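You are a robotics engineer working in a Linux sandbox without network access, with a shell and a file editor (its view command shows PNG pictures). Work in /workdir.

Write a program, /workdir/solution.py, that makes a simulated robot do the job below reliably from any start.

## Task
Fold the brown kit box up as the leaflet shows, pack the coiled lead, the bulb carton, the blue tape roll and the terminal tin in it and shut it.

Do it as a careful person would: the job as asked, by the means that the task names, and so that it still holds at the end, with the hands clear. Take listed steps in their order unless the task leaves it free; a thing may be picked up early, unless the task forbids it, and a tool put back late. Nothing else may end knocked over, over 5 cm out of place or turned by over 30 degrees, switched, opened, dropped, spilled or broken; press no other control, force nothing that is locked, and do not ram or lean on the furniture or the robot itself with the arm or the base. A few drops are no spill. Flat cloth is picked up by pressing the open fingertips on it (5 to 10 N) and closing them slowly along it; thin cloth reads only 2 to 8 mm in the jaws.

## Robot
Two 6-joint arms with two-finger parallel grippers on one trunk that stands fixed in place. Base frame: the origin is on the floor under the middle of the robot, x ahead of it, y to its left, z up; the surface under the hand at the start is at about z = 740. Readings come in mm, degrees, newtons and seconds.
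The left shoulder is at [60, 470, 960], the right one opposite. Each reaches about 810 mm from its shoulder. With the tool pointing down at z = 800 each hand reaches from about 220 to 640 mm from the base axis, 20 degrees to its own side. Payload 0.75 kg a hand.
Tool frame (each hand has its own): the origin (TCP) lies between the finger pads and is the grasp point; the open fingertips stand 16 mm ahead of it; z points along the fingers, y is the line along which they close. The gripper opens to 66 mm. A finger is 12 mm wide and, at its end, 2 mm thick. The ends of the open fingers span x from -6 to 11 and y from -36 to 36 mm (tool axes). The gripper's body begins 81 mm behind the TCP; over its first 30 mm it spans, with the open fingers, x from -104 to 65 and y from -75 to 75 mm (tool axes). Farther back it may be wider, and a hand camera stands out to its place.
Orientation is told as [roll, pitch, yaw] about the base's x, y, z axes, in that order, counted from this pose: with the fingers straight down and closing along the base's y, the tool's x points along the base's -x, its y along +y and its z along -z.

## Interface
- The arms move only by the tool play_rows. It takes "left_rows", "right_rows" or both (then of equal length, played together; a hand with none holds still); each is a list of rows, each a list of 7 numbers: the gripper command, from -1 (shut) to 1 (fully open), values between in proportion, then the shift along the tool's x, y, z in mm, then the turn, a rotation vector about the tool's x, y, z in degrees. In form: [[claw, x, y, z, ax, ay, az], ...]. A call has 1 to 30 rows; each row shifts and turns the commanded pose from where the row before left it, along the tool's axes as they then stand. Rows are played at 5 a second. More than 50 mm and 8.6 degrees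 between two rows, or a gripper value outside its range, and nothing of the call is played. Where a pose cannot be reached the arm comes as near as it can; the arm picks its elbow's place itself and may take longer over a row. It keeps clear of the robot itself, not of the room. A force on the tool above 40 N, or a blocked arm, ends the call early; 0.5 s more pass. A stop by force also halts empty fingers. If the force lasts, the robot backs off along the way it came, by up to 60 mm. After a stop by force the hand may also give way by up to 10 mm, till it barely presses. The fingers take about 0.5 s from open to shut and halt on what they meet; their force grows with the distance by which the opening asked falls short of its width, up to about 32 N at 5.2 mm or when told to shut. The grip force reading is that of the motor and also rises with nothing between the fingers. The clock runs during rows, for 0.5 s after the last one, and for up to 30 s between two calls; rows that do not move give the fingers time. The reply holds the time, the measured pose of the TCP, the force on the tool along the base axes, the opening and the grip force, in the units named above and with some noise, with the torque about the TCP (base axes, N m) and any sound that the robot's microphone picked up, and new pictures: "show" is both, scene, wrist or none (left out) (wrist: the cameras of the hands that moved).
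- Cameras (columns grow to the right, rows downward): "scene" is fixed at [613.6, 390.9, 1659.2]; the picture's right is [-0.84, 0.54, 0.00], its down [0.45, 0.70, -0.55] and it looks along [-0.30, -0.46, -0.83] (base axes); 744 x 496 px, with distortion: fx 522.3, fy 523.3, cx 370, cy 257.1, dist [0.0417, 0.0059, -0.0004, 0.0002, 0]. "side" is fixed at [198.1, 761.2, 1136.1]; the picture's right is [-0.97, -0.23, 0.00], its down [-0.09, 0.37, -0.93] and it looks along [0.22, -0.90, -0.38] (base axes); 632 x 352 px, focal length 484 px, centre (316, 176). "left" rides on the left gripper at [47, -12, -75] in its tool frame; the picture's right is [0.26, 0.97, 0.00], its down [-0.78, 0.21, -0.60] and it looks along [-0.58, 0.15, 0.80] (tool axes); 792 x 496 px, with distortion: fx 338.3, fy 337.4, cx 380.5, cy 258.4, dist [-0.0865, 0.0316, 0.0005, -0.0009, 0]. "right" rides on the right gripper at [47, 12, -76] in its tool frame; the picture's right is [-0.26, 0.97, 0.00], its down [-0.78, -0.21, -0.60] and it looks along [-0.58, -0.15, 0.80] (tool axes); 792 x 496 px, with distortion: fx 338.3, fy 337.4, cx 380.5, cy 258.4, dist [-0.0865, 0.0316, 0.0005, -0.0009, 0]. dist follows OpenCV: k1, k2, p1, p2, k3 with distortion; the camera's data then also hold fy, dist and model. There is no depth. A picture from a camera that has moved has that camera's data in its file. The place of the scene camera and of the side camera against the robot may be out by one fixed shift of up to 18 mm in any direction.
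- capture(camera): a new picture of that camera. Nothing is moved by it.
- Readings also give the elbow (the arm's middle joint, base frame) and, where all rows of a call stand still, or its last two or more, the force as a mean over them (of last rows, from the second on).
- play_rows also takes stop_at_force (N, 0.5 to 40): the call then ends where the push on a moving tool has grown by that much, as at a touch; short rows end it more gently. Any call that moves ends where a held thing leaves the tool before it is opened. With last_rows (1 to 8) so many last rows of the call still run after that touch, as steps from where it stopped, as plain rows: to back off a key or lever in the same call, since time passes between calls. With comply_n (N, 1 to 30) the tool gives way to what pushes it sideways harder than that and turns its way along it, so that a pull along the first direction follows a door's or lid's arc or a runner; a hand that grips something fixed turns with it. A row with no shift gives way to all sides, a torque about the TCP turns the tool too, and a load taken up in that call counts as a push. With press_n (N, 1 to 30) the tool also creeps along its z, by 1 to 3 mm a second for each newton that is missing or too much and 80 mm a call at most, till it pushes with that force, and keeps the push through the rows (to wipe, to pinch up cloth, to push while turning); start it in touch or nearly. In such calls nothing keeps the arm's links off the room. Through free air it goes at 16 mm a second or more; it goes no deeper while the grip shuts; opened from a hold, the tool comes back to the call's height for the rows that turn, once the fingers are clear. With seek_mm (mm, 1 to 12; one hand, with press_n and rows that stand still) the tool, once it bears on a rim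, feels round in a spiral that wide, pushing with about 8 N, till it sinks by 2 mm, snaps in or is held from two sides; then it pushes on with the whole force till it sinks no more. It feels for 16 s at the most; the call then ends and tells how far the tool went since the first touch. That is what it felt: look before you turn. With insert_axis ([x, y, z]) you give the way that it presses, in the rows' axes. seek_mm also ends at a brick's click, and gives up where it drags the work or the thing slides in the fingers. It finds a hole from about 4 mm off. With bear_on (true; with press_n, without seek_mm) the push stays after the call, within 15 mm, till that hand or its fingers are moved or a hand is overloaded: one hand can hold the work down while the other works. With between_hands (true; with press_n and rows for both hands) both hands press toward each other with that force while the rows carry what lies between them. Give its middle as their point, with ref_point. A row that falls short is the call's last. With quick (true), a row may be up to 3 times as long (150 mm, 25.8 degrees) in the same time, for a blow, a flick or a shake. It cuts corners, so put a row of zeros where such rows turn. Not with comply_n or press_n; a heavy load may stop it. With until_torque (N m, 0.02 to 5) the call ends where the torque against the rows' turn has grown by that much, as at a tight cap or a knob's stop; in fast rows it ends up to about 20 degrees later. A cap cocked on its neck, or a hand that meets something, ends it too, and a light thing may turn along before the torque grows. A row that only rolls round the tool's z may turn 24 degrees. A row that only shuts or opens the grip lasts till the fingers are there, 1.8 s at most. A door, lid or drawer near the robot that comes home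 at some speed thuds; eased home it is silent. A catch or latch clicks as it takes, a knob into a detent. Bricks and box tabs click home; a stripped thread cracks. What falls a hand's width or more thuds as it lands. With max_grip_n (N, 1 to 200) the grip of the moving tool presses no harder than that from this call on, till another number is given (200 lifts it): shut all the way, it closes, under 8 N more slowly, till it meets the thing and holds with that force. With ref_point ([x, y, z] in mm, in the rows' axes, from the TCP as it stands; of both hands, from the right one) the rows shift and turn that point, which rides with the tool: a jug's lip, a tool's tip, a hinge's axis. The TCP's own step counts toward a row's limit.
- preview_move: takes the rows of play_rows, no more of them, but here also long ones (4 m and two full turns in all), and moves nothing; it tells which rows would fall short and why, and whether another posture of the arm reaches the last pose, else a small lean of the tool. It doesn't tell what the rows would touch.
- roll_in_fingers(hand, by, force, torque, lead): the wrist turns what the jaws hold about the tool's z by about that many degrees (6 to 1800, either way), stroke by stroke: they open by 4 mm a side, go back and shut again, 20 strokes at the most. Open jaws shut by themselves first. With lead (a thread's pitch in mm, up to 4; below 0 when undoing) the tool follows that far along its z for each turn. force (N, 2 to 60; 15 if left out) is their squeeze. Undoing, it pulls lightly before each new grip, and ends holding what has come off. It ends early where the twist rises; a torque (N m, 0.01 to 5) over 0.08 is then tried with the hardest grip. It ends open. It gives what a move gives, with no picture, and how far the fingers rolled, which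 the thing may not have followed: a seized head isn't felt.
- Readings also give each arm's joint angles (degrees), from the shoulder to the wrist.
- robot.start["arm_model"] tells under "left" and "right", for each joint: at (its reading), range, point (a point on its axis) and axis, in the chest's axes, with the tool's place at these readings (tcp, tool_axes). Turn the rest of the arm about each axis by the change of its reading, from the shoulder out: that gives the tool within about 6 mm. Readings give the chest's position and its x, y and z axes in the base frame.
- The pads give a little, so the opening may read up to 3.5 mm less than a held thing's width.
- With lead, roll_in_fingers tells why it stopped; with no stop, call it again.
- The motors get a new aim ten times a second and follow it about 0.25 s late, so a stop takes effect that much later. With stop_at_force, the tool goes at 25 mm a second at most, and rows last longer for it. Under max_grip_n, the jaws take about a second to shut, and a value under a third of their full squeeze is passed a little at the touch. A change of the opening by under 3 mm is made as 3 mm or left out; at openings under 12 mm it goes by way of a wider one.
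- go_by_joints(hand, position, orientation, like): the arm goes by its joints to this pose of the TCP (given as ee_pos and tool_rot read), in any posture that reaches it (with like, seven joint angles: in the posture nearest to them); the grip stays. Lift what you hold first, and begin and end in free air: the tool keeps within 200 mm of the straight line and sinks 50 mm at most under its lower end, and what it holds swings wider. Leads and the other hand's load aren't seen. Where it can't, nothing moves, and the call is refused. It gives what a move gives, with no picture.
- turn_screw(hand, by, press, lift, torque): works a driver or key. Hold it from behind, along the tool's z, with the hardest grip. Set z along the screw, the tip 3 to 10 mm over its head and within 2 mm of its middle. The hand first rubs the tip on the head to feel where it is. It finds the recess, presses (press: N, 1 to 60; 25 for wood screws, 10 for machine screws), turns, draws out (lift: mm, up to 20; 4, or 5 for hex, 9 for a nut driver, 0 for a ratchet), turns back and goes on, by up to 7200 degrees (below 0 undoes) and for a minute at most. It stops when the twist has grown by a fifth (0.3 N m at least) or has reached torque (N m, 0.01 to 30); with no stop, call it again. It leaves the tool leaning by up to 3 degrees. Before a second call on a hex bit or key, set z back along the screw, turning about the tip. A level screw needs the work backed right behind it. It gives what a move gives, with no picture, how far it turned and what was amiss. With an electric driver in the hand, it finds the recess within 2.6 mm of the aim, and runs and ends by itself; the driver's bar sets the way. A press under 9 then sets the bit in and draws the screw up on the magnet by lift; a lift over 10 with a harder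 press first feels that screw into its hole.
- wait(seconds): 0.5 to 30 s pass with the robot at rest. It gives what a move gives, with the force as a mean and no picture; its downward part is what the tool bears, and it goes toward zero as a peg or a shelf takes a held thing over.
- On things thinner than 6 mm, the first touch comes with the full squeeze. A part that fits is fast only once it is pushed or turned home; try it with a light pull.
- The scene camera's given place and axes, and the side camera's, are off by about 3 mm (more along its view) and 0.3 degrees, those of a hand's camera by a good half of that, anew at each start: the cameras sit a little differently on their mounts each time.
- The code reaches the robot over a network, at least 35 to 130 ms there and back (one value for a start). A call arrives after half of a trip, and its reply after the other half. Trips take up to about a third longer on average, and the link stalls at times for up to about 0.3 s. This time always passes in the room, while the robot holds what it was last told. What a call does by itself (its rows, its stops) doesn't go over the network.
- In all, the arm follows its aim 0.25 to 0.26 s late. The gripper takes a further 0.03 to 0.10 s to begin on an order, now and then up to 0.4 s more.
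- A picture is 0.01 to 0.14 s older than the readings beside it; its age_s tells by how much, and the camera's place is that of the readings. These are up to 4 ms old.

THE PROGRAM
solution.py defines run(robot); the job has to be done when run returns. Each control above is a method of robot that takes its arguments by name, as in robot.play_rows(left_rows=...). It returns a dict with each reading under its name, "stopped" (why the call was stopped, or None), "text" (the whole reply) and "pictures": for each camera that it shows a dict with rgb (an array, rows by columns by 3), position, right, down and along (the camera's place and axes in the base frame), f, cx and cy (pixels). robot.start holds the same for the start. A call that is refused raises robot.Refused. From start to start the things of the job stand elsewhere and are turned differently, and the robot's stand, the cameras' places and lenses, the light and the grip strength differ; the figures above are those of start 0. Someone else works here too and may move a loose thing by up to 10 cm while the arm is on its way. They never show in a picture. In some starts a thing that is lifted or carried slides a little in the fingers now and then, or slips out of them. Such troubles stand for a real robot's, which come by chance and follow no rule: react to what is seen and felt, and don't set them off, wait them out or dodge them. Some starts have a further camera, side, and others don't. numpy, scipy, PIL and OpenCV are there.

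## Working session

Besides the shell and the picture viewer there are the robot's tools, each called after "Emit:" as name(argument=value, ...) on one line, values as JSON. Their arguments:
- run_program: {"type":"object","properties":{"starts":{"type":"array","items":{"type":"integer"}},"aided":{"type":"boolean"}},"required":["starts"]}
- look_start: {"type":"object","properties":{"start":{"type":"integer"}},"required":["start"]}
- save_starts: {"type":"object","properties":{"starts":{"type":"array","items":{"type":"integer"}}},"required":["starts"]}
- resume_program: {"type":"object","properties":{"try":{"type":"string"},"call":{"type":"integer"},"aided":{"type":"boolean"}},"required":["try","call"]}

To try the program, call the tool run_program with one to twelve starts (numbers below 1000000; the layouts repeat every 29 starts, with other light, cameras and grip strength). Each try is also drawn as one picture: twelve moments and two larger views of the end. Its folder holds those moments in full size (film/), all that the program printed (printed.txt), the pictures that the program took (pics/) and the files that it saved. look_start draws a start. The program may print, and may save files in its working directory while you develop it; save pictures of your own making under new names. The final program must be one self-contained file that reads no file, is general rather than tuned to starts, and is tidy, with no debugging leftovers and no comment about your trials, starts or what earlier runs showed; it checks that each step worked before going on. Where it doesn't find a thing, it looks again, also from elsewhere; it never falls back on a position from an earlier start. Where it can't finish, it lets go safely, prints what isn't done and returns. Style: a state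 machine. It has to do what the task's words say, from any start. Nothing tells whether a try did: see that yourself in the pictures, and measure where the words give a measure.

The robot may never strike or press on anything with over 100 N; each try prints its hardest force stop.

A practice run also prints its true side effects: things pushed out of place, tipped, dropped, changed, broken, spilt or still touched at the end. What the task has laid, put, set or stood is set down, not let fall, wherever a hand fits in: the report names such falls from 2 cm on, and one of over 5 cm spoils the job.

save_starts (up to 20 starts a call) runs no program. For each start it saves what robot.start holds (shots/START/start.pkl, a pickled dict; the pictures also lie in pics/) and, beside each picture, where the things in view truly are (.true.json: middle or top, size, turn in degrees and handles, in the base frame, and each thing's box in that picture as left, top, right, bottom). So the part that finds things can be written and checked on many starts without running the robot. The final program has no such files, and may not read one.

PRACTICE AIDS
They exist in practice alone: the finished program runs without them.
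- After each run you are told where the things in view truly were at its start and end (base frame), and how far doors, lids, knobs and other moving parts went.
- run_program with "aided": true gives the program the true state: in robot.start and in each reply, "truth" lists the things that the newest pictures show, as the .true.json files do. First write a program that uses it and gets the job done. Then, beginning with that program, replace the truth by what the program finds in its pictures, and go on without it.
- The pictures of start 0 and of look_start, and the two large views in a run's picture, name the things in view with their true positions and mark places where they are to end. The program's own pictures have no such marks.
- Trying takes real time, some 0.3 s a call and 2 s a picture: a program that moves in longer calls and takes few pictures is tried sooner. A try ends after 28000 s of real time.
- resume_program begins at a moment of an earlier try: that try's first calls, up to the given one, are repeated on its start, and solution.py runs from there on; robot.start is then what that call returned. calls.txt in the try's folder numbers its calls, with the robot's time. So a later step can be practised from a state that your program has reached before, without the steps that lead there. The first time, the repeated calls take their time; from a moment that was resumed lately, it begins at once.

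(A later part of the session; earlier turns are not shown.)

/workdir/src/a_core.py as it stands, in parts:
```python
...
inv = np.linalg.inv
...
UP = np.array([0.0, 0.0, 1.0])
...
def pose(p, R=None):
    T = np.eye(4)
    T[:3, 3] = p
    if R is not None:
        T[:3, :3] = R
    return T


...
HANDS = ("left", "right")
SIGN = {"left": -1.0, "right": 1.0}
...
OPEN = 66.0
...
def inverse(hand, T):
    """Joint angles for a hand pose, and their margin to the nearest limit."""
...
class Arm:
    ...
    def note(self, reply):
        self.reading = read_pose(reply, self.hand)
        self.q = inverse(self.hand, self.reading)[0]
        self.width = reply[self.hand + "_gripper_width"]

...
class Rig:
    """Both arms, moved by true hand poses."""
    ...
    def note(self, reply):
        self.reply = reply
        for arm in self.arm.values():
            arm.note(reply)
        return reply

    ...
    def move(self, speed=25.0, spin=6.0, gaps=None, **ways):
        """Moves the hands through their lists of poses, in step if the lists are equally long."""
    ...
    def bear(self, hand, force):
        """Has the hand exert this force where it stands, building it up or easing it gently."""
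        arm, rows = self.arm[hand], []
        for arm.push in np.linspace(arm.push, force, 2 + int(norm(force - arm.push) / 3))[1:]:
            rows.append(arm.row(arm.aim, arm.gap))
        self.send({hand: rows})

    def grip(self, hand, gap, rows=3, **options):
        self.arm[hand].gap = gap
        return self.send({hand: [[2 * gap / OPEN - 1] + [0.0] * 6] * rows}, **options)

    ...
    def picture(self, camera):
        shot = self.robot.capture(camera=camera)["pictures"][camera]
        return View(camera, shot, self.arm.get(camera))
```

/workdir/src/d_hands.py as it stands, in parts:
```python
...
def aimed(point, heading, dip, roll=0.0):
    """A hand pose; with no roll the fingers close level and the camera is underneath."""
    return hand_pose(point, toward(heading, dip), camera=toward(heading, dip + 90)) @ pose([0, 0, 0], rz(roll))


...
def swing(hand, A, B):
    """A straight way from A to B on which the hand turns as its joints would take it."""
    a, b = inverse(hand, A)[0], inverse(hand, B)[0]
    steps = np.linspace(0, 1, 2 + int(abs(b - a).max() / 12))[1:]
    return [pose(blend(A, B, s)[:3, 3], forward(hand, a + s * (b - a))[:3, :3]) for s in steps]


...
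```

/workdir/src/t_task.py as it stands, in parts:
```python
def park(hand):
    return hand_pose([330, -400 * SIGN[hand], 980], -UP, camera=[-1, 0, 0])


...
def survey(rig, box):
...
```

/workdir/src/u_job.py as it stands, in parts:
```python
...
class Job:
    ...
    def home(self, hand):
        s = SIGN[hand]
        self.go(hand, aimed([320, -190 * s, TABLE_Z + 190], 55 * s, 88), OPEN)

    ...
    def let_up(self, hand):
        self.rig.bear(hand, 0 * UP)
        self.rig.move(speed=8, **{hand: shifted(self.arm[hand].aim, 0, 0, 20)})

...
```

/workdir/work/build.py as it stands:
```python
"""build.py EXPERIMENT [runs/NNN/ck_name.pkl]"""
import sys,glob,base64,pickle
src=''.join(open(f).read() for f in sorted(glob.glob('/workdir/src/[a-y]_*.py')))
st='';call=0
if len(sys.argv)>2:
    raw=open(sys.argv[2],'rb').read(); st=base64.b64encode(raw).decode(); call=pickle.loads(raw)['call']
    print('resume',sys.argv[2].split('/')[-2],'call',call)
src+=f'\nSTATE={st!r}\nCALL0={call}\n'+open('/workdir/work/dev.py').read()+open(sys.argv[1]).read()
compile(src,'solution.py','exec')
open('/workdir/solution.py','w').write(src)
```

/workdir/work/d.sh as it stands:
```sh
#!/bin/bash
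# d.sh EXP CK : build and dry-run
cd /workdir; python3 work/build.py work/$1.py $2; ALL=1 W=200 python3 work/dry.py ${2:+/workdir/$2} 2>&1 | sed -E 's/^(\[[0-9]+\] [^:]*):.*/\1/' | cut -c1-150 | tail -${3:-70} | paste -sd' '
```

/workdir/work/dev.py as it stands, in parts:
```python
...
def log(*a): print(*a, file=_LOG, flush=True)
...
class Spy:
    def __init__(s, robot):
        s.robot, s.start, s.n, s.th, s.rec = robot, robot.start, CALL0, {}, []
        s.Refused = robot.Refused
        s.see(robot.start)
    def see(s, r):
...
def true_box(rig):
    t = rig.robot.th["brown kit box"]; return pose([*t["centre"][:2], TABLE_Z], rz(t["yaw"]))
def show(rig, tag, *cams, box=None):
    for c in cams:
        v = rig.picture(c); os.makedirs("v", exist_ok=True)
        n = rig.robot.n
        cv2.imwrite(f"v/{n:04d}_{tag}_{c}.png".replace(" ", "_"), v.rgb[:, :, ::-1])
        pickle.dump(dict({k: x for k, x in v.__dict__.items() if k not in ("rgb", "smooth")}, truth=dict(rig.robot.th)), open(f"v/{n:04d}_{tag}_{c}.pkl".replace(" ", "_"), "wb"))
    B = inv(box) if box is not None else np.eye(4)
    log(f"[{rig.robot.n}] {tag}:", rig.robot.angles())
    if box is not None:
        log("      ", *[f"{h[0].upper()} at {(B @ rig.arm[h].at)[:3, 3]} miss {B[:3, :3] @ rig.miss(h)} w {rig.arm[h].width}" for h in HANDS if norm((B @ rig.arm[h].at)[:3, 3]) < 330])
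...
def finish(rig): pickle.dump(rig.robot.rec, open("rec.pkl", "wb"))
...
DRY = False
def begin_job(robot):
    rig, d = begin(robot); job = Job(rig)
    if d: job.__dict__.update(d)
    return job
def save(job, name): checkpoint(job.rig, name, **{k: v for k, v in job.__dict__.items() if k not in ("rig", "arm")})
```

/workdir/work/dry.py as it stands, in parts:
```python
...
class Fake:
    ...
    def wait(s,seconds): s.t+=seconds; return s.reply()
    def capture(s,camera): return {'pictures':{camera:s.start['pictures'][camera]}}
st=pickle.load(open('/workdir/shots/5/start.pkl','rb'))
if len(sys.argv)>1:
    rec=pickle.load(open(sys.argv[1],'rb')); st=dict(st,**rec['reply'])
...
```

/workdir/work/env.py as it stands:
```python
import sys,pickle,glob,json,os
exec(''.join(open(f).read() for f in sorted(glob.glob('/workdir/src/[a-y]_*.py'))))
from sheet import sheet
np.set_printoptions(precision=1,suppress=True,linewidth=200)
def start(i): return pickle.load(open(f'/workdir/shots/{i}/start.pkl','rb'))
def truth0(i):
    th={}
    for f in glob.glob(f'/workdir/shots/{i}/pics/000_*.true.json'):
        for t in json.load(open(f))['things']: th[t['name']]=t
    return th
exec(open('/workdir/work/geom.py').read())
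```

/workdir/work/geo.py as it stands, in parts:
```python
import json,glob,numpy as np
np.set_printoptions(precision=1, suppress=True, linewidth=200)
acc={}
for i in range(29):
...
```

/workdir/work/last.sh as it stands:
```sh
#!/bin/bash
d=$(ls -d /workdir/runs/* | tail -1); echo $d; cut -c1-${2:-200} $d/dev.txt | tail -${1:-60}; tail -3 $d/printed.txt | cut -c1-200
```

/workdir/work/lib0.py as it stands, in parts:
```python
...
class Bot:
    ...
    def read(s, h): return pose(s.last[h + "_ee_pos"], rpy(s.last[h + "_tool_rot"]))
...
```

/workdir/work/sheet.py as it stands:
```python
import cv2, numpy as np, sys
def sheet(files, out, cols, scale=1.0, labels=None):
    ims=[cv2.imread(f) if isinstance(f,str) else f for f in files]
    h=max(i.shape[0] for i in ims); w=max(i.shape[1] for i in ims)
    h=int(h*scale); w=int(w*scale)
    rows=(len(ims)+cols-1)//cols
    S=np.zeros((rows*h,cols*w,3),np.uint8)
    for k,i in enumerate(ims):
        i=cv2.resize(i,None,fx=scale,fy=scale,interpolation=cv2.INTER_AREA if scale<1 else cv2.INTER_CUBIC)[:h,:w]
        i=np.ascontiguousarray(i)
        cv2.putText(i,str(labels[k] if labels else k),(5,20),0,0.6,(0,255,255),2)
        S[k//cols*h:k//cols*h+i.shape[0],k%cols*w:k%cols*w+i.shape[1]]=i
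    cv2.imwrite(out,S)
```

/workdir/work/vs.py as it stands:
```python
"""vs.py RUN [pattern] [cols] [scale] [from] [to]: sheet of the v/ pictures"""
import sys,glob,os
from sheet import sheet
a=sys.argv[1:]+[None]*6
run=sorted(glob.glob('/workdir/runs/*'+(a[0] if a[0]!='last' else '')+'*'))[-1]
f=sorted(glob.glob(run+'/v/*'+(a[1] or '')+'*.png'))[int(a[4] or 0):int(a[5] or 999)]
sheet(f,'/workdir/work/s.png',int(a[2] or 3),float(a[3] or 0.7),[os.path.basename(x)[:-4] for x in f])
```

View /workdir/work/s.png

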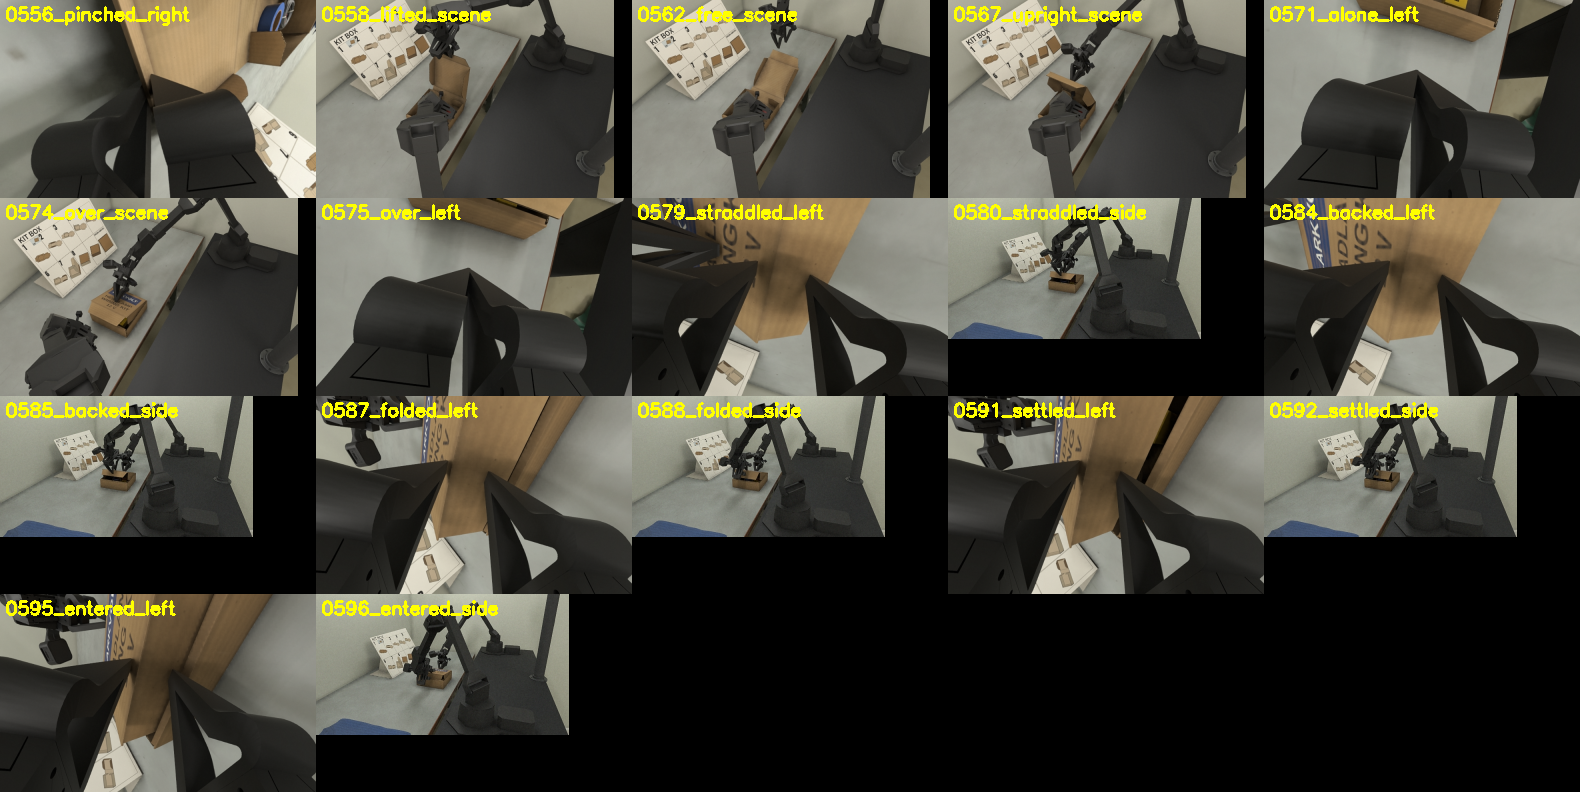

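```bash
cd /workdir; cat > work/e21.py <<'E'
def run(robot):
    job = begin_job(robot); self = job; rig = job.rig
    try:
        def top(z, gap, dip):
            return self.box @ aimed([0, -62, z], 90, dip, -90) @ pose([0, gap / 2 * np.sign((aimed([0, 0, 0], 90, dip, -90))[2, 1]) * -1, 0])
        rig.move(speed=4, spin=4, gaps={F: [40, 40, 40]}, left=[top(76, 40, 60), top(66, 40, 72), top(54, 40, 84)])
        self.note("shut", F, "side")
        rig.bear(F, -UP * 8)
        self.note("pressed", F, "side")
        rig.robot.wait(seconds=15)
        self.let_up(F)
        self.note("let up", F, "side")
        rig.move(speed=8, right=self.arm[B].aim @ pose([0, 0, -40]))
        self.home(B); self.home(F)
        self.note("end", F, B, "side")
        rig.robot.wait(seconds=20)
        self.note("later", F, B, "side")
        log({k: v.get("now") for k, v in rig.robot.th.items()})
    except Trouble as e: log("TROUBLE", e)
    finish(job.rig)
E
work/d.sh e21 runs/042_start5/ck_entered.pkl
```

```text
resume 042_start5 call 596
[599] shut [602] pressed [607] let up [615] end [619] later {'brown kit box': None, 'coiled lead': None, 'brown kit box inside': None, 'bulb carton': None, 'blue tape roll': None, 'terminal tin': None, 'brown k 
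```

Emit:
resume_program(try="042_start5", call=596, aided=true)

```text
start 5: the program ran to its end; ended at 1069 s after 23 calls; force stops 0; side effects: none; picture: runs/043_start5/film.png
truly, at the start (base frame, mm): brown kit box middle [413.0, 9.0, 741.0], turned 179.0 degrees; coiled lead middle [277.0, 240.0, 750.0], turned 178.0 degrees; brown kit box inside top [413.0, 8.0, 742.0], turned 179.0 degrees; bulb carton middle [526.0, 295.0, 754.0], turned -119.0 degrees; blue tape roll middle [604.0, 184.0, 749.0], turned 116.0 degrees; terminal tin middle [328.0, -432.0, 750.0], turned 172.0 degrees; brown kit box right back ear middle [299.0, -101.0, 741.0], turned to 0.0 degrees (shut 90.0, open 0.0); brown kit box back wall middle [411.0, -103.0, 741.0], turned to -0.0 degrees (shut 90.0, open 0.0); brown kit box inner wall middle [416.0, 179.0, 741.0], turned to -0.0 degrees (shut 90.0, open 0.0); brown kit box right side middle [300.0, 11.0, 741.0], turned to -0.0 degrees (shut 90.0, open 0.0); brown kit box right lid wing middle [306.0, -212.0, 741.0], turned to 0.0 degrees (shut 90.0, open 0.0); brown kit box wall top middle [415.0, 150.0, 741.0], turned to -0.0 degrees (shut 90.0, open 0.0); brown kit box lid middle [409.0, -210.0, 741.0], turned to 0.0 degrees (shut 90.0, open 0.0); brown kit box front wall middle [415.0, 121.0, 741.0], turned to -0.0 degrees (shut 90.0, open 0.0); brown kit box left front ear middle [527.0, 119.0, 741.0], turned to -0.0 degrees (shut 90.0, open 0.0); brown kit box left back ear middle [524.0, -104.0, 741.0], turned to 0.0 degrees (shut 90.0, open 0.0)
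truly, at the end (base frame, mm): brown kit box wall top middle [389.0, 103.0, 794.0], turned to 81.9 degrees (shut 90.0, open 0.0); brown kit box front wall middle [389.0, 106.0, 768.0], turned to 89.5 degrees (shut 90.0, open 0.0); brown kit box inner wall middle [389.0, 100.0, 769.0], turned to 97.2 degrees (shut 90.0, open 0.0); brown kit box lid flap middle [389.0, 96.0, 765.0], turned to 85.4 degrees (shut 90.0, open 0.0); brown kit box back wall middle [385.0, -66.0, 768.0], turned to 87.8 degrees (shut 90.0, open 0.0); brown kit box lid middle [387.0, 14.0, 791.0], turned to 94.5 degrees (shut 90.0, open 0.0); brown kit box right side middle [301.0, 22.0, 768.0], turned to 89.6 degrees (shut 90.0, open 0.0); brown kit box right lid wing middle [305.0, 19.0, 770.0], turned to 90.9 degrees (shut 90.0, open 0.0); brown kit box left lid wing middle [468.0, 15.0, 770.0], turned to 94.1 degrees (shut 90.0, open 0.0); brown kit box left side middle [473.0, 18.0, 768.0], turned to 89.6 degrees (shut 90.0, open 0.0); kit box leaflet middle [747.0, -147.0, 873.0], turned -94.0 degrees
truly, parts that move: brown kit box right back ear turns from 90 (shut) to 0 (open) degrees: 0 at the start, 0 to 90.1 on the way, 89.5 at the end; brown kit box back wall turns from 90 (shut) to 0 (open) degrees: -0 at the start, -0 to 90.5 on the way, 87.8 at the end; brown kit box inner wall turns from 90 (shut) to 0 (open) degrees: -0 at the start, -0 to 97.8 on the way, 97.2 at the end; brown kit box right side turns from 90 (shut) to 0 (open) degrees: -0 at the start, -0 to 90 on the way, 89.6 at the end; brown kit box right lid wing turns from 90 (shut) to 0 (open) degrees: 0 at the start, 0 to 91.4 on the way, 90.9 at the end; brown kit box wall top turns from 90 (shut) to 0 (open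) degrees: -0 at the start, -0 to 86.2 on the way, 81.9 at the end; brown kit box lid turns from 90 (shut) to 0 (open) degrees: 0 at the start, -0.1 to 94.5 on the way, 94.5 at the end; brown kit box front wall turns from 90 (shut) to 0 (open) degrees: -0 at the start, -0 to 89.9 on the way, 89.5 at the end
```

```bash
cd /workdir; work/last.sh 60 | sed -E 's/ (LS|RS|LFE|RFE)=[-0-9?]+//g' | cut -c1-150; cd work; python3 vs.py last "" 4 0.5
```

```text
/workdir/runs/043_start5
[599] shut: box [387.0, 20.0, 741.0] 179.0 tilt 0 | LBE=90 RBE=90 FW=90 WT=82 IW=98 BW=88 LID=92 FL=88 LW=94 RW=91?
       L at [  0.4 -83.   52.7] miss [ 0.4 -1.1  0.8] w 38.5 R at [ 1.7 87.6 33.8] miss [ 1.7 -0.4 -1.2] w 0.0
[602] pressed: box [387.0, 20.0, 741.0] 179.0 tilt 0 | LBE=90 RBE=90 FW=90 WT=82 IW=97 BW=88 LID=94 FL=86 LW=94 RW=91?
       L at [  2.6 -85.5  46.5] miss [ 2.6 -3.7 -5.4] w 38.5 R at [ 1.9 87.5 33.7] miss [ 1.9 -0.5 -1.3] w 0.0
[607] let up: box [387.0, 20.0, 741.0] 179.0 tilt 0 | LBE=90 RBE=90 FW=90 WT=82 IW=97 BW=88 LID=94 FL=85 LW=94 RW=91
       L at [  0.7 -82.9  73.1] miss [ 0.7 -1.   1.2] w 41.0 R at [ 2.9 87.  32.4] miss [ 2.9 -1.  -2.6] w 0.0
[615] end: box [387.0, 20.0, 741.0] 179.0 tilt 0 | LBE=90 RBE=90 FW=90 WT=82 IW=97 BW=88 LID=94 FL=85 LW=94 RW=91
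       L at [  70.8 -170.4  191.7] miss [ 0.9 -2.6  1.7] w 66.0 R at [ 62.4 213.3 191.1] miss [-0.9  1.2  1.1] w 66.0
[619] later: box [387.0, 20.0, 741.0] 179.0 tilt 0 | LBE=90 RBE=90 FW=90 WT=82 IW=97 BW=88 LID=94 FL=85 LW=94 RW=91
       L at [  70.8 -170.4  191.7] miss [ 0.9 -2.6  1.7] w 66.0 R at [ 62.4 213.3 191.1] miss [-0.9  1.2  1.1] w 66.0
{'brown kit box': None, 'coiled lead': None, 'brown kit box inside': None, 'bulb carton': None, 'blue tape roll': None, 'terminal tin': None, 'brown k
```

View /workdir/work/s.png

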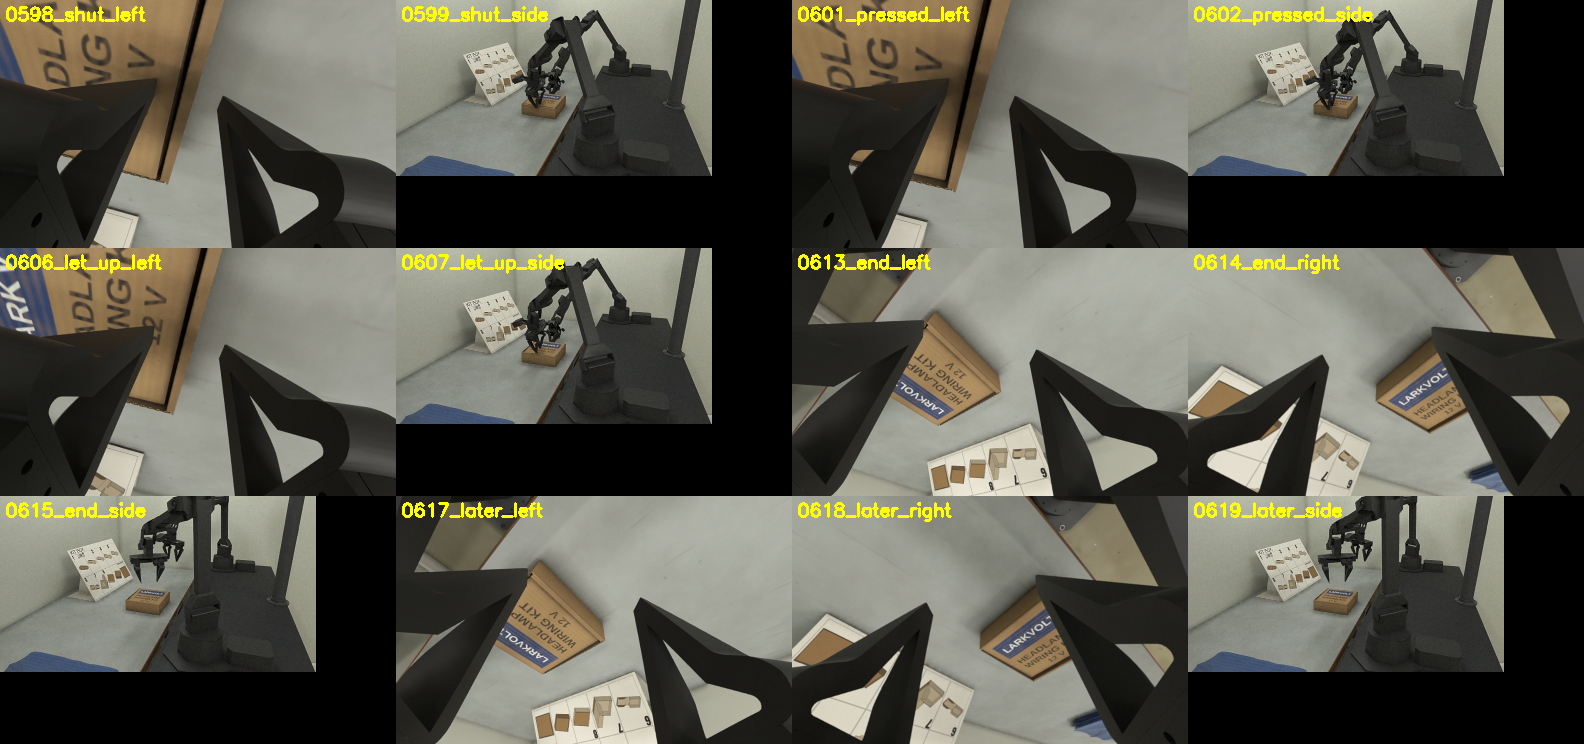

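```bash
cd /workdir/work; cat sheet.py; cat e6.py | head -30; cat e7.py; python3 - <<'E'
from sheet import sheet
ids=[0,1,3,7,9,12,14,17,19,21,24,28]
f=[f'/workdir/shots/{i}/pics/000_{c}.png' for i in ids for c in ('scene','left')]
sheet(f,'/workdir/work/s.png',6,0.36,[f'{i}{c}' for i in ids for c in ('s','l')])
E
```

```text
import cv2, numpy as np, sys
def sheet(files, out, cols, scale=1.0, labels=None):
    ims=[cv2.imread(f) if isinstance(f,str) else f for f in files]
    h=max(i.shape[0] for i in ims); w=max(i.shape[1] for i in ims)
    h=int(h*scale); w=int(w*scale)
    rows=(len(ims)+cols-1)//cols
    S=np.zeros((rows*h,cols*w,3),np.uint8)
    for k,i in enumerate(ims):
        i=cv2.resize(i,None,fx=scale,fy=scale,interpolation=cv2.INTER_AREA if scale<1 else cv2.INTER_CUBIC)[:h,:w]
        i=np.ascontiguousarray(i)
        cv2.putText(i,str(labels[k] if labels else k),(5,20),0,0.6,(0,255,255),2)
        S[k//cols*h:k//cols*h+i.shape[0],k%cols*w:k%cols*w+i.shape[1]]=i
    cv2.imwrite(out,S)
def run(robot):
    rig, d = begin(robot); box = d["box"]; L, R = rig.arm["left"], rig.arm["right"]
    def spot(h, p, z):
        P = apply(box, [*p, z]); hd = atand(*(P - shoulder(h))[1::-1])
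        return hand_pose(P, toward(hd, 75), camera=-toward(hd, 0))
    pts = {"left": (0, -110), "right": (0, 130)}
    rig.move(gaps={"left": 30, "right": 30}, **{h: [spot(h, p, 100), spot(h, p, 8)] for h, p in pts.items()}); rig.settle("left", "right")
    rig.move(speed=3, **{h: spot(h, p, 1.5) for h, p in pts.items()}); show(rig, "touch", box=box)
    for a in (L, R): a.push = vec(0, 0, -4)
    rig.move(**{h: rig.arm[h].aim for h in HANDS}); show(rig, "press", box=box)
    rig.move(speed=8, **{h: shifted(rig.arm[h].aim, -58, 0, 0) for h in HANDS}); show(rig, "drag", "left", "scene", box=box)
    for a in (L, R): a.push = vec(0, 0, 0)
    rig.move(speed=10, **{h: shifted(rig.arm[h].aim, 0, 0, 60) for h in HANDS}); show(rig, "up", "left", "scene", "side", box=box)
    box = true_box(rig)
    hold = box @ hand_pose([55, 70, 1.5], toward(-90, 50), closing=[1, 0, 0])
    rig.move(gaps={"right": 40}, right=[shifted(hold, 0, 0, 60), shifted(hold, 0, 0, 8)]); rig.settle("right")
    rig.move(speed=3, right=hold); R.push = vec(0, 0, -8); rig.move(right=hold); show(rig, "hold", box=box)
    def low(x, z, dip=85):
        return box @ hand_pose([x, -55, z], toward(180, dip), closing=[-1, 0, 0]) @ pose([0, 33, 0])
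    rig.move(gaps={"left": 66}, left=[low(146, 60), low(146, 8)]); rig.settle("left")
    show(rig, "ready", "left", "scene", "side", box=box)
    checkpoint(rig, "ready", box=box)
    for z in (0, -4, -8, -12):
        for dip in (90, 80, 70):
            T = low(143, z, dip); step = TIP @ inv(L.sent) @ T @ inv(TIP)
            r = rig.robot.preview_move(left_rows=[[1, *step[:3, 3], *turn_of(step[:3, :3])]])
            log(z, dip, r["text"][:200])
    finish(rig)
def run(robot):
    rig, d = begin(robot); box = d["box"]; L, R = rig.arm["left"], rig.arm["right"]
    def low(x, z, dip=87):
        return box @ hand_pose([x, -55, z], toward(180, dip), closing=[-1, 0, 0]) @ pose([0, 33, 0])
    rig.move(speed=4, left=[low(143, 5), low(143, -12), low(138, -12)]); show(rig, "low", "left", box=box)
    L.push = box[:3, :3] @ vec(-2, 0, 0); rig.move(left=low(138, -12)); show(rig, "push", box=box)
    def arc(a, r=51.5): return low(86.25 + r * cosd(a), -12 + r * sind(a))
    for a in (5, 10, 20, 30, 40):
        rig.move(speed=3, left=arc(a)); show(rig, f"a{a}", "left", box=box)
    L.push = vec(0, 0, 0)
    def back(a, r=30): return low(86.25 + r * cosd(a) + sind(a), 0.5 + r * sind(a) - cosd(a))
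    prev = 45
    for a in (60, 90, 110, 130, 150):
        rig.move(speed=8, left=[back(b) for b in np.arange(prev, a + 1, 5)]); show(rig, f"fold{a}", "left", box=box)
        prev = max(10, a - 80)
        rig.move(speed=8, left=[back(b) for b in np.arange(a, prev - 1, -5)]); show(rig, f"free{a}", "left", box=box)
    rig.robot.wait(seconds=20); show(rig, "later", "left", box=box)
    finish(rig)
```

View /workdir/work/s.png

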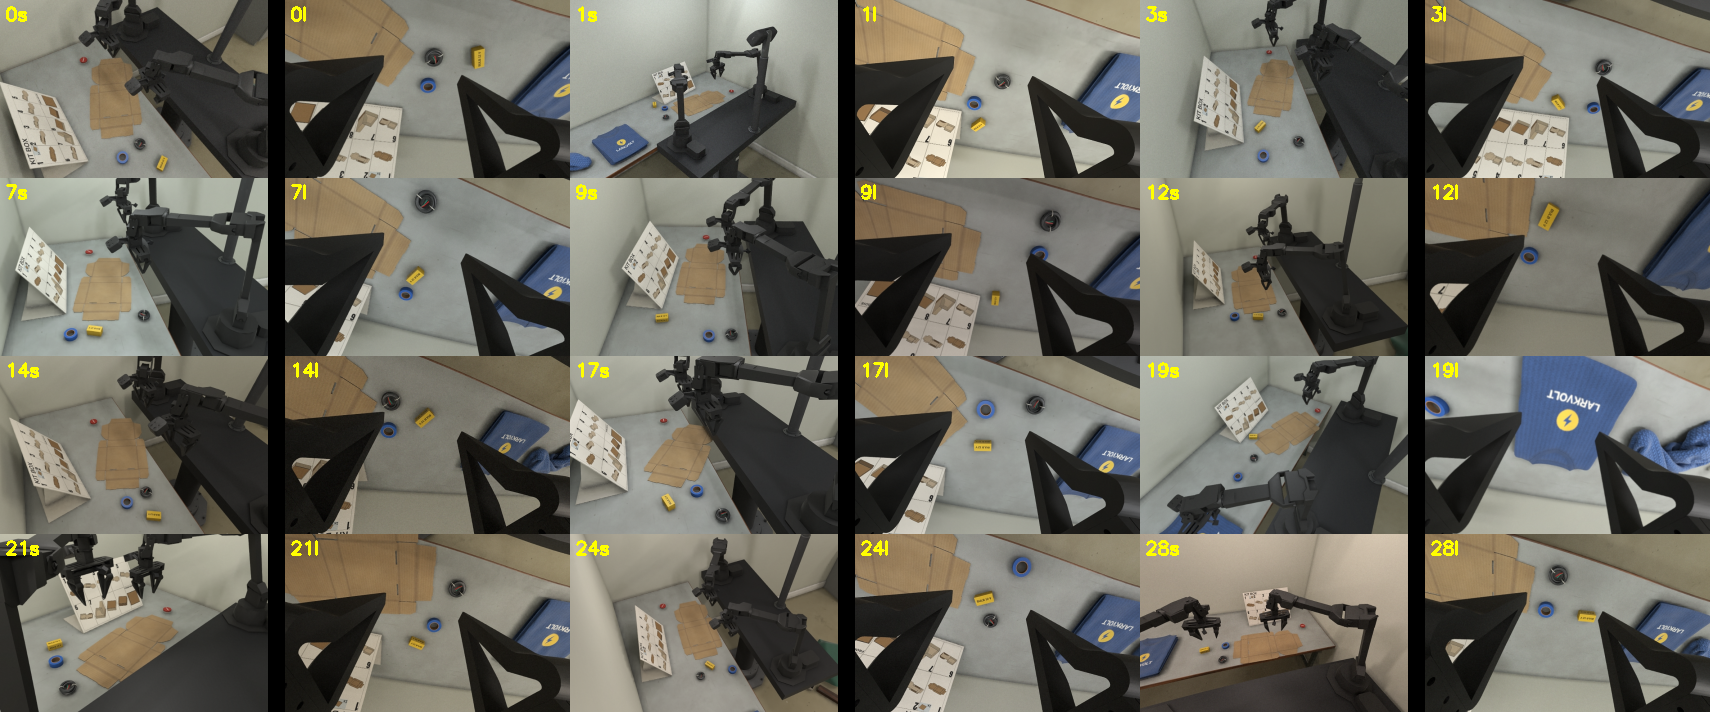

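```bash
cd /workdir; python3 - <<'E'
p='/workdir/work/dev.py'; s=open(p).read()
s=s.replace('''def show(rig, tag, *cams, box=None):
    for c in cams:
        v = rig.picture(c); os.makedirs("v", exist_ok=True)
        n = rig.robot.n
        cv2.imwrite(f"v/{n:04d}_{tag}_{c}.png".replace(" ", "_"), v.rgb[:, :, ::-1])
        pickle.dump(dict({k: x for k, x in v.__dict__.items() if k not in ("rgb", "smooth")}, truth=dict(rig.robot.th)), open(f"v/{n:04d}_{tag}_{c}.pkl".replace(" ", "_"), "wb"))
''','''TAG = ["view"]
def _picture(rig, c, _p=Rig.picture):
    v = _p(rig, c); os.makedirs("v", exist_ok=True); spy = SPY[0]
    f = f"v/{spy.n:04d}_{TAG[0]}_{c}".replace(" ", "_")
    if not DRY:
        cv2.imwrite(f + ".png", v.rgb[:, :, ::-1])
        pickle.dump(dict({k: x for k, x in v.__dict__.items() if np.size(x) < 1000}, truth=dict(spy.th), tag=TAG[0], model=MODEL[0]()), open(f + ".pkl", "wb"))
    return v
Rig.picture = _picture
SPY, MODEL = [None], [lambda: None]
def show(rig, tag, *cams, box=None):
    old, TAG[0] = TAG[0], tag
    for c in cams: rig.picture(c)
    TAG[0] = old
''').replace("        s.Refused = robot.Refused\n","        s.Refused = robot.Refused; SPY[0] = s\n")
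open(p,'w').write(s)
E
cat > work/e22.py <<'E'
def run(robot):
    job = begin_job(robot); self = job; rig = job.rig
    try:
        TAG[0] = "first"
        rig.move(**{h: swing(h, self.arm[h].aim, aimed([380, -290 * SIGN[h], 1090], 80 * SIGN[h], 90)) for h in HANDS})
        for h in HANDS: rig.grip(h, OPEN); rig.picture(h)
        TAG[0] = "cal"
        box, r, n = survey(rig, true_box(rig)) if not DRY else (true_box(rig), 0, 0)
        log(r, n, (inv(true_box(rig)) @ box)[:3, 3], *[a.offset for a in self.arm.values()])
        self.box = box
        rig.move(right=park("right"))
        save(job, "cal")
        TAG[0] = "scan"
        for h in HANDS:
            for y in (110, 250, 390, 530):
                rig.move(**{h: swing(h, self.arm[h].aim, aimed([370, -y * SIGN[h], 1020], 0, 86))})
                rig.grip(h, OPEN); rig.picture(h)
    except Trouble as e: log("TROUBLE", e)
    finish(job.rig)
E
work/d.sh e22; cd work; python3 - <<'E'
from env import *
print({tuple(t['foot_top_z']) for i in range(29) for t in [truth0(i)['brown kit box']]})
for h in HANDS:
  for y in (110,250,390,530): print(inverse(h,aimed([370, -y * SIGN[h], 1020], 0, 86)))
print([ (start(i)['left_ee_pos'],start(i)['right_ee_pos']) for i in (0,19,18,27,2,14)])
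E
```

```text
 Traceback (most recent call last):   File "/workdir/work/dry.py", line 31, in <module>     try: G['run'](Fake(st))          ~~~~~~~~^^^^^^^^^^   File "solution.py", line 989, in run     box, r, n = survey(rig, true_box(rig)) if not DRY else (true_box(rig), 0, 0)                                                             ~~~~~~~~^^^^^   File "solution.py", line 935, in true_box     t = rig.robot.th["brown kit box"]; return pose([*t["centre"][:2], TABLE_Z], rz(t["yaw"]))         ~~~~~~~~~~~~^^^^^^^^^^^^^^^^^ KeyError: 'brown kit box'
{(740.0, 742.0)}
(array([50.3, 22.1, 64. , -3.1, 91.3, 50.2]), np.float64(31.47377715340002))
(array([36.4,  2.3, 91.9, -2.4, 82.6, 36.6]), np.float64(43.40375221572313))
(array([ 15. ,  -9.3, 105. ,  -1. ,  80.3,  15.1]), np.float64(45.65768526789583))
(array([-11.3, -10.1, 105.9,   0.8,  80.3, -11.5]), np.float64(45.7408153276092))
(array([50.3, 22.1, 64. , -3.1, 91.3, 50.2]), np.float64(31.47377715340002))
(array([36.4,  2.3, 91.9, -2.4, 82.6, 36.6]), np.float64(43.40375221572313))
(array([ 15. ,  -9.3, 105. ,  -1. ,  80.3,  15.1]), np.float64(45.65768526789583))
(array([-11.3, -10.1, 105.9,   0.8,  80.3, -11.5]), np.float64(45.7408153276092))
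[([336.9, 104.9, 1024.6], [366.1, -200.5, 1039.4]), ([352.7, 682.8, 1013.5], [310.1, -168.8, 1066.3]), ([382.4, 166.5, 970.5], [329.7, -124.6, 998.8]), ([392.8, 139.1, 974.1], [262.8, -120.2, 1069.6]), ([298.6, 744.0, 1042.8], [329.1, -126.5, 986.7]), ([325.4, 138.0, 1051.7], [316.8, -155.3, 1054.8])]
```

```bash
cd /workdir; python3 - <<'E'
p='/workdir/work/dry.py'; s=open(p).read()
s=s.replace("st=pickle.load(open('/workdir/shots/5/start.pkl','rb'))\n","import json\nS0=os.environ.get('S','5'); st=pickle.load(open(f'/workdir/shots/{S0}/start.pkl','rb')); st['truth']=[t for f in glob.glob(f'/workdir/shots/{S0}/pics/*.true.json') for t in json.load(open(f))['things']]\n")
open(p,'w').write(s)
E
work/d.sh e22
```

```text
0 0 [ 0. -0.  0.] [0. 0. 0. 0. 0. 0.] [0. 0. 0. 0. 0. 0.] CHECKPOINT cal 6 
```

Emit:
run_program(starts=[0,12,19,3], aided=true)

```text
start 0: the program ran to its end; ended at 96 s after 62 calls; force stops 0; side effects: none; picture: runs/044_start0/film.png
truly, at the start (base frame, mm): brown kit box middle [415.0, -107.0, 741.0], turned 154.0 degrees; coiled lead middle [426.0, 164.0, 750.0], turned -48.0 degrees; brown kit box inside top [415.0, -108.0, 742.0], turned 154.0 degrees; bulb carton middle [393.0, 294.0, 754.0], turned -151.0 degrees; blue tape roll middle [531.0, 172.0, 749.0], turned 97.0 degrees; terminal tin middle [427.0, -489.0, 750.0], turned -125.0 degrees; brown kit box right front ear middle [363.0, 43.0, 741.0], turned to -0.0 degrees (shut 90.0, open 0.0); brown kit box back wall middle [367.0, -208.0, 741.0], turned to -0.0 degrees (shut 90.0, open 0.0); brown kit box right back ear middle [266.0, -159.0, 741.0], turned to 0.0 degrees (shut 90.0, open 0.0); brown kit box lid middle [320.0, -305.0, 741.0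], turned to -0.0 degrees (shut 90.0, open 0.0); brown kit box left back ear middle [468.0, -256.0, 741.0], turned to 0.0 degrees (shut 90.0, open 0.0); brown kit box right side middle [314.0, -58.0, 741.0], turned to 0.0 degrees (shut 90.0, open 0.0); brown kit box wall top middle [476.0, 20.0, 741.0], turned to -0.0 degrees (shut 90.0, open 0.0); brown kit box inner wall middle [489.0, 46.0, 741.0], turned to -0.0 degrees (shut 90.0, open 0.0); brown kit box front wall middle [464.0, -6.0, 741.0], turned to -0.0 degrees (shut 90.0, open 0.0); brown kit box right lid wing middle [226.0, -263.0, 741.0], turned to 0.0 degrees (shut 90.0, open 0.0)
truly, at the end (base frame, mm): brown kit box middle [415.0, -107.0, 741.0], turned 154.0 degrees; coiled lead middle [426.0, 164.0, 750.0], turned -48.0 degrees; brown kit box inside top [415.0, -108.0, 742.0], turned 154.0 degrees; bulb carton middle [393.0, 294.0, 754.0], turned -151.0 degrees; blue tape roll middle [531.0, 172.0, 749.0], turned 97.0 degrees; terminal tin middle [427.0, -489.0, 750.0], turned -125.0 degrees; folded blue t-shirt middle [472.0, 688.0, 769.0], turned -89.0 degrees; brown kit box lid flap middle [276.0, -398.0, 741.0], turned to 0.0 degrees (shut 90.0, open 0.0); brown kit box left lid wing middle [412.0, -352.0, 741.0], turned to 0.0 degrees (shut 90.0, open 0.0); brown kit box lid middle [320.0, -305.0, 741.0], turned to -0.0 degrees (shut 90.0, open 0.0); brown kit box left back ear middle [468.0, -256.0, 741.0], turned to 0.0 degrees (shut 90.0, open 0.0); brown kit box right lid wing middle [226.0, -263.0, 741.0], turned to 0.0 degrees (shut 90.0, open 0.0); brown kit box back wall middle [367.0, -208.0, 741.0], turned to -0.0 degrees (shut 90.0, open 0.0)
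truly, parts that move: brown kit box right front ear turns from 90 (shut) to 0 (open) degrees: -0 at the start, -0 to -0 on the way, -0 at the end; brown kit box back wall turns from 90 (shut) to 0 (open) degrees: -0 at the start, -0 to -0 on the way, -0 at the end; brown kit box right back ear turns from 90 (shut) to 0 (open) degrees: 0 at the start, 0 to 0 on the way, 0 at the end; brown kit box lid turns from 90 (shut) to 0 (open) degrees: -0 at the start, -0 to -0 on the way, -0 at the end; brown kit box left back ear turns from 90 (shut) to 0 (open) degrees: 0 at the start, 0 to 0 on the way, 0 at the end; brown kit box right side turns from 90 (shut) to 0 (open) degrees: 0 at the start, 0 to 0 on the way, 0 at the end; brown kit box wall top turns from 90 (shut) to 0 (open) degrees: -0 at the start, -0 to -0 on the way, -0 at the end; brown kit box inner wall turns from 90 (shut) to 0 (open) degrees: -0 at the start, -0 to -0 on the way, -0 at the end

start 12: the program ran to its end; ended at 92 s after 62 calls; force stops 0; side effects: none; picture: runs/044_start12/film.png
truly, at the start (base frame, mm): brown kit box middle [450.0, -6.0, 741.0], turned 175.0 degrees; coiled lead middle [327.0, 243.0, 750.0], turned 127.0 degrees; brown kit box inside top [450.0, -7.0, 742.0], turned 175.0 degrees; bulb carton middle [474.0, 239.0, 754.0], turned -19.0 degrees; blue tape roll middle [606.0, 195.0, 749.0], turned 130.0 degrees; terminal tin middle [329.0, -427.0, 750.0], turned -106.0 degrees; brown kit box inner wall middle [464.0, 164.0, 741.0], turned to -0.0 degrees (shut 90.0, open 0.0); brown kit box right back ear middle [329.0, -107.0, 741.0], turned to 0.0 degrees (shut 90.0, open 0.0); brown kit box wall top middle [462.0, 135.0, 741.0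], turned to -0.0 degrees (shut 90.0, open 0.0); brown kit box back wall middle [440.0, -117.0, 741.0], turned to -0.0 degrees (shut 90.0, open 0.0); brown kit box right lid wing middle [329.0, -219.0, 741.0], turned to 0.0 degrees (shut 90.0, open 0.0); brown kit box right side middle [338.0, 4.0, 741.0], turned to -0.0 degrees (shut 90.0, open 0.0); brown kit box front wall middle [459.0, 106.0, 741.0], turned to -0.0 degrees (shut 90.0, open 0.0); brown kit box right front ear middle [347.0, 115.0, 741.0], turned to -0.0 degrees (shut 90.0, open 0.0); brown kit box lid middle [432.0, -224.0, 741.0], turned to 0.0 degrees (shut 90.0, open 0.0); brown kit box left front ear middle [571.0, 97.0, 741.0], turned to -0.0 degrees (shut 90.0, open 0.0)
truly, at the end (base frame, mm): brown kit box middle [450.0, -6.0, 741.0], turned 175.0 degrees; coiled lead middle [327.0, 243.0, 750.0], turned 127.0 degrees; brown kit box inside top [450.0, -7.0, 742.0], turned 175.0 degrees; bulb carton middle [474.0, 239.0, 754.0], turned -19.0 degrees; blue tape roll middle [606.0, 195.0, 749.0], turned 130.0 degrees; terminal tin middle [329.0, -427.0, 750.0], turned -106.0 degrees; folded blue t-shirt middle [472.0, 738.0, 769.0], turned -89.0 degrees; brown kit box lid flap middle [423.0, -327.0, 741.0], turned to 0.0 degrees (shut 90.0, open 0.0); folded blue t-shirt middle [479.0, 741.0, 749.0], turned -91.0 degrees; brown kit box lid middle [432.0, -224.0, 741.0], turned to 0.0 degrees (shut 90.0, open 0.0); brown kit box right lid wing middle [329.0, -219.0, 741.0], turned to 0.0 degrees (shut 90.0, open 0.0); brown kit box left lid wing middle [534.0, -237.0, 741.0], turned to 0.0 degrees (shut 90.0, open 0.0)
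truly, parts that move: brown kit box inner wall turns from 90 (shut) to 0 (open) degrees: -0 at the start, -0 to -0 on the way, -0 at the end; brown kit box right back ear turns from 90 (shut) to 0 (open) degrees: 0 at the start, 0 to 0 on the way, 0 at the end; brown kit box wall top turns from 90 (shut) to 0 (open) degrees: -0 at the start, -0 to -0 on the way, -0 at the end; brown kit box back wall turns from 90 (shut) to 0 (open) degrees: -0 at the start, -0 to -0 on the way, -0 at the end; brown kit box right lid wing turns from 90 (shut) to 0 (open) degrees: 0 at the start, 0 to 0 on the way, 0 at the end; brown kit box right side turns from 90 (shut) to 0 (open) degrees: -0 at the start, -0 to -0 on the way, -0 at the end; brown kit box front wall turns from 90 (shut) to 0 (open) degrees: -0 at the start, -0 to -0 on the way, -0 at the end; brown kit box right front ear turns from 90 (shut) to 0 (open) degrees: -0 at the start, -0 to -0 on the way, -0 at the end

start 19: the program ran to its end; ended at 94 s after 62 calls; force stops 0; side effects: none; picture: runs/044_start19/film.png
truly, at the start (base frame, mm): brown kit box middle [397.0, -224.0, 741.0], turned -20.0 degrees; coiled lead middle [504.0, 192.0, 750.0], turned -33.0 degrees; brown kit box inside top [398.0, -223.0, 742.0], turned -20.0 degrees; bulb carton middle [616.0, 38.0, 754.0], turned -150.0 degrees; blue tape roll middle [507.0, 364.0, 749.0], turned 113.0 degrees; terminal tin middle [316.0, -484.0, 750.0], turned 153.0 degrees; folded blue t-shirt middle [473.0, 738.0, 769.0], turned -89.0 degrees; folded blue t-shirt middle [480.0, 741.0, 749.0], turned -91.0 degrees; brown kit box left side middle [291.0, -186.0, 741.0], turned to -0.0 degrees (shut 90.0, open 0.0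); brown kit box left back ear middle [330.0, -81.0, 741.0], turned to 0.0 degrees (shut 90.0, open 0.0); brown kit box back wall middle [436.0, -119.0, 741.0], turned to -0.0 degrees (shut 90.0, open 0.0); brown kit box left front ear middle [253.0, -291.0, 741.0], turned to -0.0 degrees (shut 90.0, open 0.0); brown kit box front wall middle [359.0, -330.0, 741.0], turned to -0.0 degrees (shut 90.0, open 0.0); brown kit box wall top middle [349.0, -357.0, 741.0], turned to -0.0 degrees (shut 90.0, open 0.0); brown kit box left lid wing middle [377.0, 20.0, 741.0], turned to 0.0 degrees (shut 90.0, open 0.0); brown kit box right side middle [503.0, -263.0, 741.0], turned to -0.0 degrees (shut 90.0, open 0.0)
truly, at the end (base frame, mm): brown kit box middle [397.0, -224.0, 741.0], turned -20.0 degrees; coiled lead middle [504.0, 192.0, 750.0], turned -33.0 degrees; brown kit box inside top [398.0, -223.0, 742.0], turned -20.0 degrees; bulb carton middle [616.0, 38.0, 754.0], turned -150.0 degrees; blue tape roll middle [507.0, 364.0, 749.0], turned 113.0 degrees; terminal tin middle [316.0, -484.0, 750.0], turned 153.0 degrees; brown kit box inner wall middle [339.0, -384.0, 741.0], turned to -0.0 degrees (shut 90.0, open 0.0); brown kit box wall top middle [349.0, -357.0, 741.0], turned to -0.0 degrees (shut 90.0, open 0.0); brown kit box right front ear middle [464.0, -368.0, 741.0], turned to -0.0 degrees (shut 90.0, open 0.0); folded blue t-shirt middle [473.0, 738.0, 769.0], turned -89.0 degrees; brown kit box front wall middle [359.0, -330.0, 741.0], turned to -0.0 degrees (shut 90.0, open 0.0); folded blue t-shirt middle [480.0, 741.0, 749.0], turned -91.0 degrees; brown kit box left front ear middle [253.0, -291.0, 741.0], turned to -0.0 degrees (shut 90.0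, open 0.0); brown kit box right side middle [503.0, -263.0, 741.0], turned to -0.0 degrees (shut 90.0, open 0.0)
truly, parts that move: brown kit box left side turns from 90 (shut) to 0 (open) degrees: -0 at the start, -0 to -0 on the way, -0 at the end; brown kit box left back ear turns from 90 (shut) to 0 (open) degrees: 0 at the start, 0 to 0 on the way, 0 at the end; brown kit box back wall turns from 90 (shut) to 0 (open) degrees: -0 at the start, -0 to -0 on the way, -0 at the end; brown kit box left front ear turns from 90 (shut) to 0 (open) degrees: -0 at the start, -0 to -0 on the way, -0 at the end; brown kit box front wall turns from 90 (shut) to 0 (open) degrees: -0 at the start, -0 to -0 on the way, -0 at the end; brown kit box wall top turns from 90 (shut) to 0 (open) degrees: -0 at the start, -0 to -0 on the way, -0 at the end; brown kit box left lid wing turns from 90 (shut) to 0 (open) degrees: 0 at the start, 0 to 0 on the way, 0 at the end; brown kit box right side turns from 90 (shut) to 0 (open) degrees: -0 at the start, -0 to -0 on the way, -0 at the end

start 3: the program ran to its end; ended at 84 s after 62 calls; force stops 0; side effects: none; picture: runs/044_start3/film.png
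truly, at the start (base frame, mm): brown kit box middle [457.0, -152.0, 741.0], turned 161.0 degrees; coiled lead middle [378.0, 222.0, 750.0], turned 139.0 degrees; brown kit box inside top [456.0, -154.0, 742.0], turned 161.0 degrees; bulb carton middle [564.0, 108.0, 754.0], turned 42.0 degrees; blue tape roll middle [567.0, 266.0, 749.0], turned 17.0 degrees; terminal tin middle [412.0, -578.0, 750.0], turned 66.0 degrees; brown kit box back wall middle [421.0, -258.0, 741.0], turned to -0.0 degrees (shut 90.0, open 0.0); brown kit box lid middle [386.0, -360.0, 741.0], turned to 0.0 degrees (shut 90.0, open 0.0); brown kit box left lid wing middle [482.0, -397.0, 741.0], turned to 0.0 degrees (shut 90.0, open 0.0); brown kit box left back ear middle [527.0, -294.0, 741.0], turned to 0.0 degrees (shut 90.0, open 0.0); brown kit box right lid wing middle [287.0, -330.0, 741.0], turned to 0.0 degrees (shut 90.0, open 0.0); brown kit box right back ear middle [314.0, -221.0, 741.0], turned to 0.0 degrees (shut 90.0, open 0.0); brown kit box lid flap middle [352.0, -457.0, 741.0], turned to 0.0 degrees (shut 90.0, open 0.0); brown kit box right front ear middle [387.0, -10.0, 741.0], turned to -0.0 degrees (shut 90.0, open 0.0); brown kit box left side middle [563.0, -189.0, 741.0], turned to -0.0 degrees (shut 90.0, open 0.0); brown kit box right side middle [350.0, -116.0, 741.0], turned to -0.0 degrees (shut 90.0, open 0.0)
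truly, at the end (base frame, mm): brown kit box middle [457.0, -152.0, 741.0], turned 161.0 degrees; coiled lead middle [378.0, 222.0, 750.0], turned 139.0 degrees; brown kit box inside top [456.0, -154.0, 742.0], turned 161.0 degrees; bulb carton middle [564.0, 108.0, 754.0], turned 42.0 degrees; blue tape roll middle [567.0, 266.0, 749.0], turned 17.0 degrees; terminal tin middle [412.0, -578.0, 750.0], turned 66.0 degrees; brown kit box right side middle [350.0, -116.0, 741.0], turned to -0.0 degrees (shut 90.0, open 0.0); brown kit box right front ear middle [387.0, -10.0, 741.0], turned to -0.0 degrees (shut 90.0, open 0.0); brown kit box lid flap middle [352.0, -457.0, 741.0], turned to 0.0 degrees (shut 90.0, open 0.0); brown kit box right back ear middle [314.0, -221.0, 741.0], turned to 0.0 degrees (shut 90.0, open 0.0); brown kit box lid middle [386.0, -360.0, 741.0], turned to 0.0 degrees (shut 90.0, open 0.0); brown kit box left lid wing middle [482.0, -397.0, 741.0], turned to 0.0 degrees (shut 90.0, open 0.0); brown kit box right lid wing middle [287.0, -330.0, 741.0], turned to 0.0 degrees (shut 90.0, open 0.0); brown kit box back wall middle [421.0, -258.0, 741.0], turned to -0.0 degrees (shut 90.0, open 0.0); brown kit box front wall middle [493.0, -46.0, 741.0], turned to -0.0 degrees (shut 90.0, open 0.0); brown kit box left back ear middle [527.0, -294.0, 741.0], turned to 0.0 degrees (shut 90.0, open 0.0)
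truly, parts that move: brown kit box back wall turns from 90 (shut) to 0 (open) degrees: -0 at the start, -0 to -0 on the way, -0 at the end; brown kit box lid turns from 90 (shut) to 0 (open) degrees: 0 at the start, 0 to 0 on the way, 0 at the end; brown kit box left lid wing turns from 90 (shut) to 0 (open) degrees: 0 at the start, 0 to 0 on the way, 0 at the end; brown kit box left back ear turns from 90 (shut) to 0 (open) degrees: 0 at the start, 0 to 0 on the way, 0 at the end; brown kit box right lid wing turns from 90 (shut) to 0 (open) degrees: 0 at the start, 0 to 0 on the way, 0 at the end; brown kit box right back ear turns from 90 (shut) to 0 (open) degrees: 0 at the start, 0 to 0 on the way, 0 at the end; brown kit box lid flap turns from 90 (shut) to 0 (open) degrees: 0 at the start, 0 to 0 on the way, 0 at the end; brown kit box right front ear turns from 90 (shut) to 0 (open) degrees: -0 at the start, -0 to -0 on the way, -0 at the end
```

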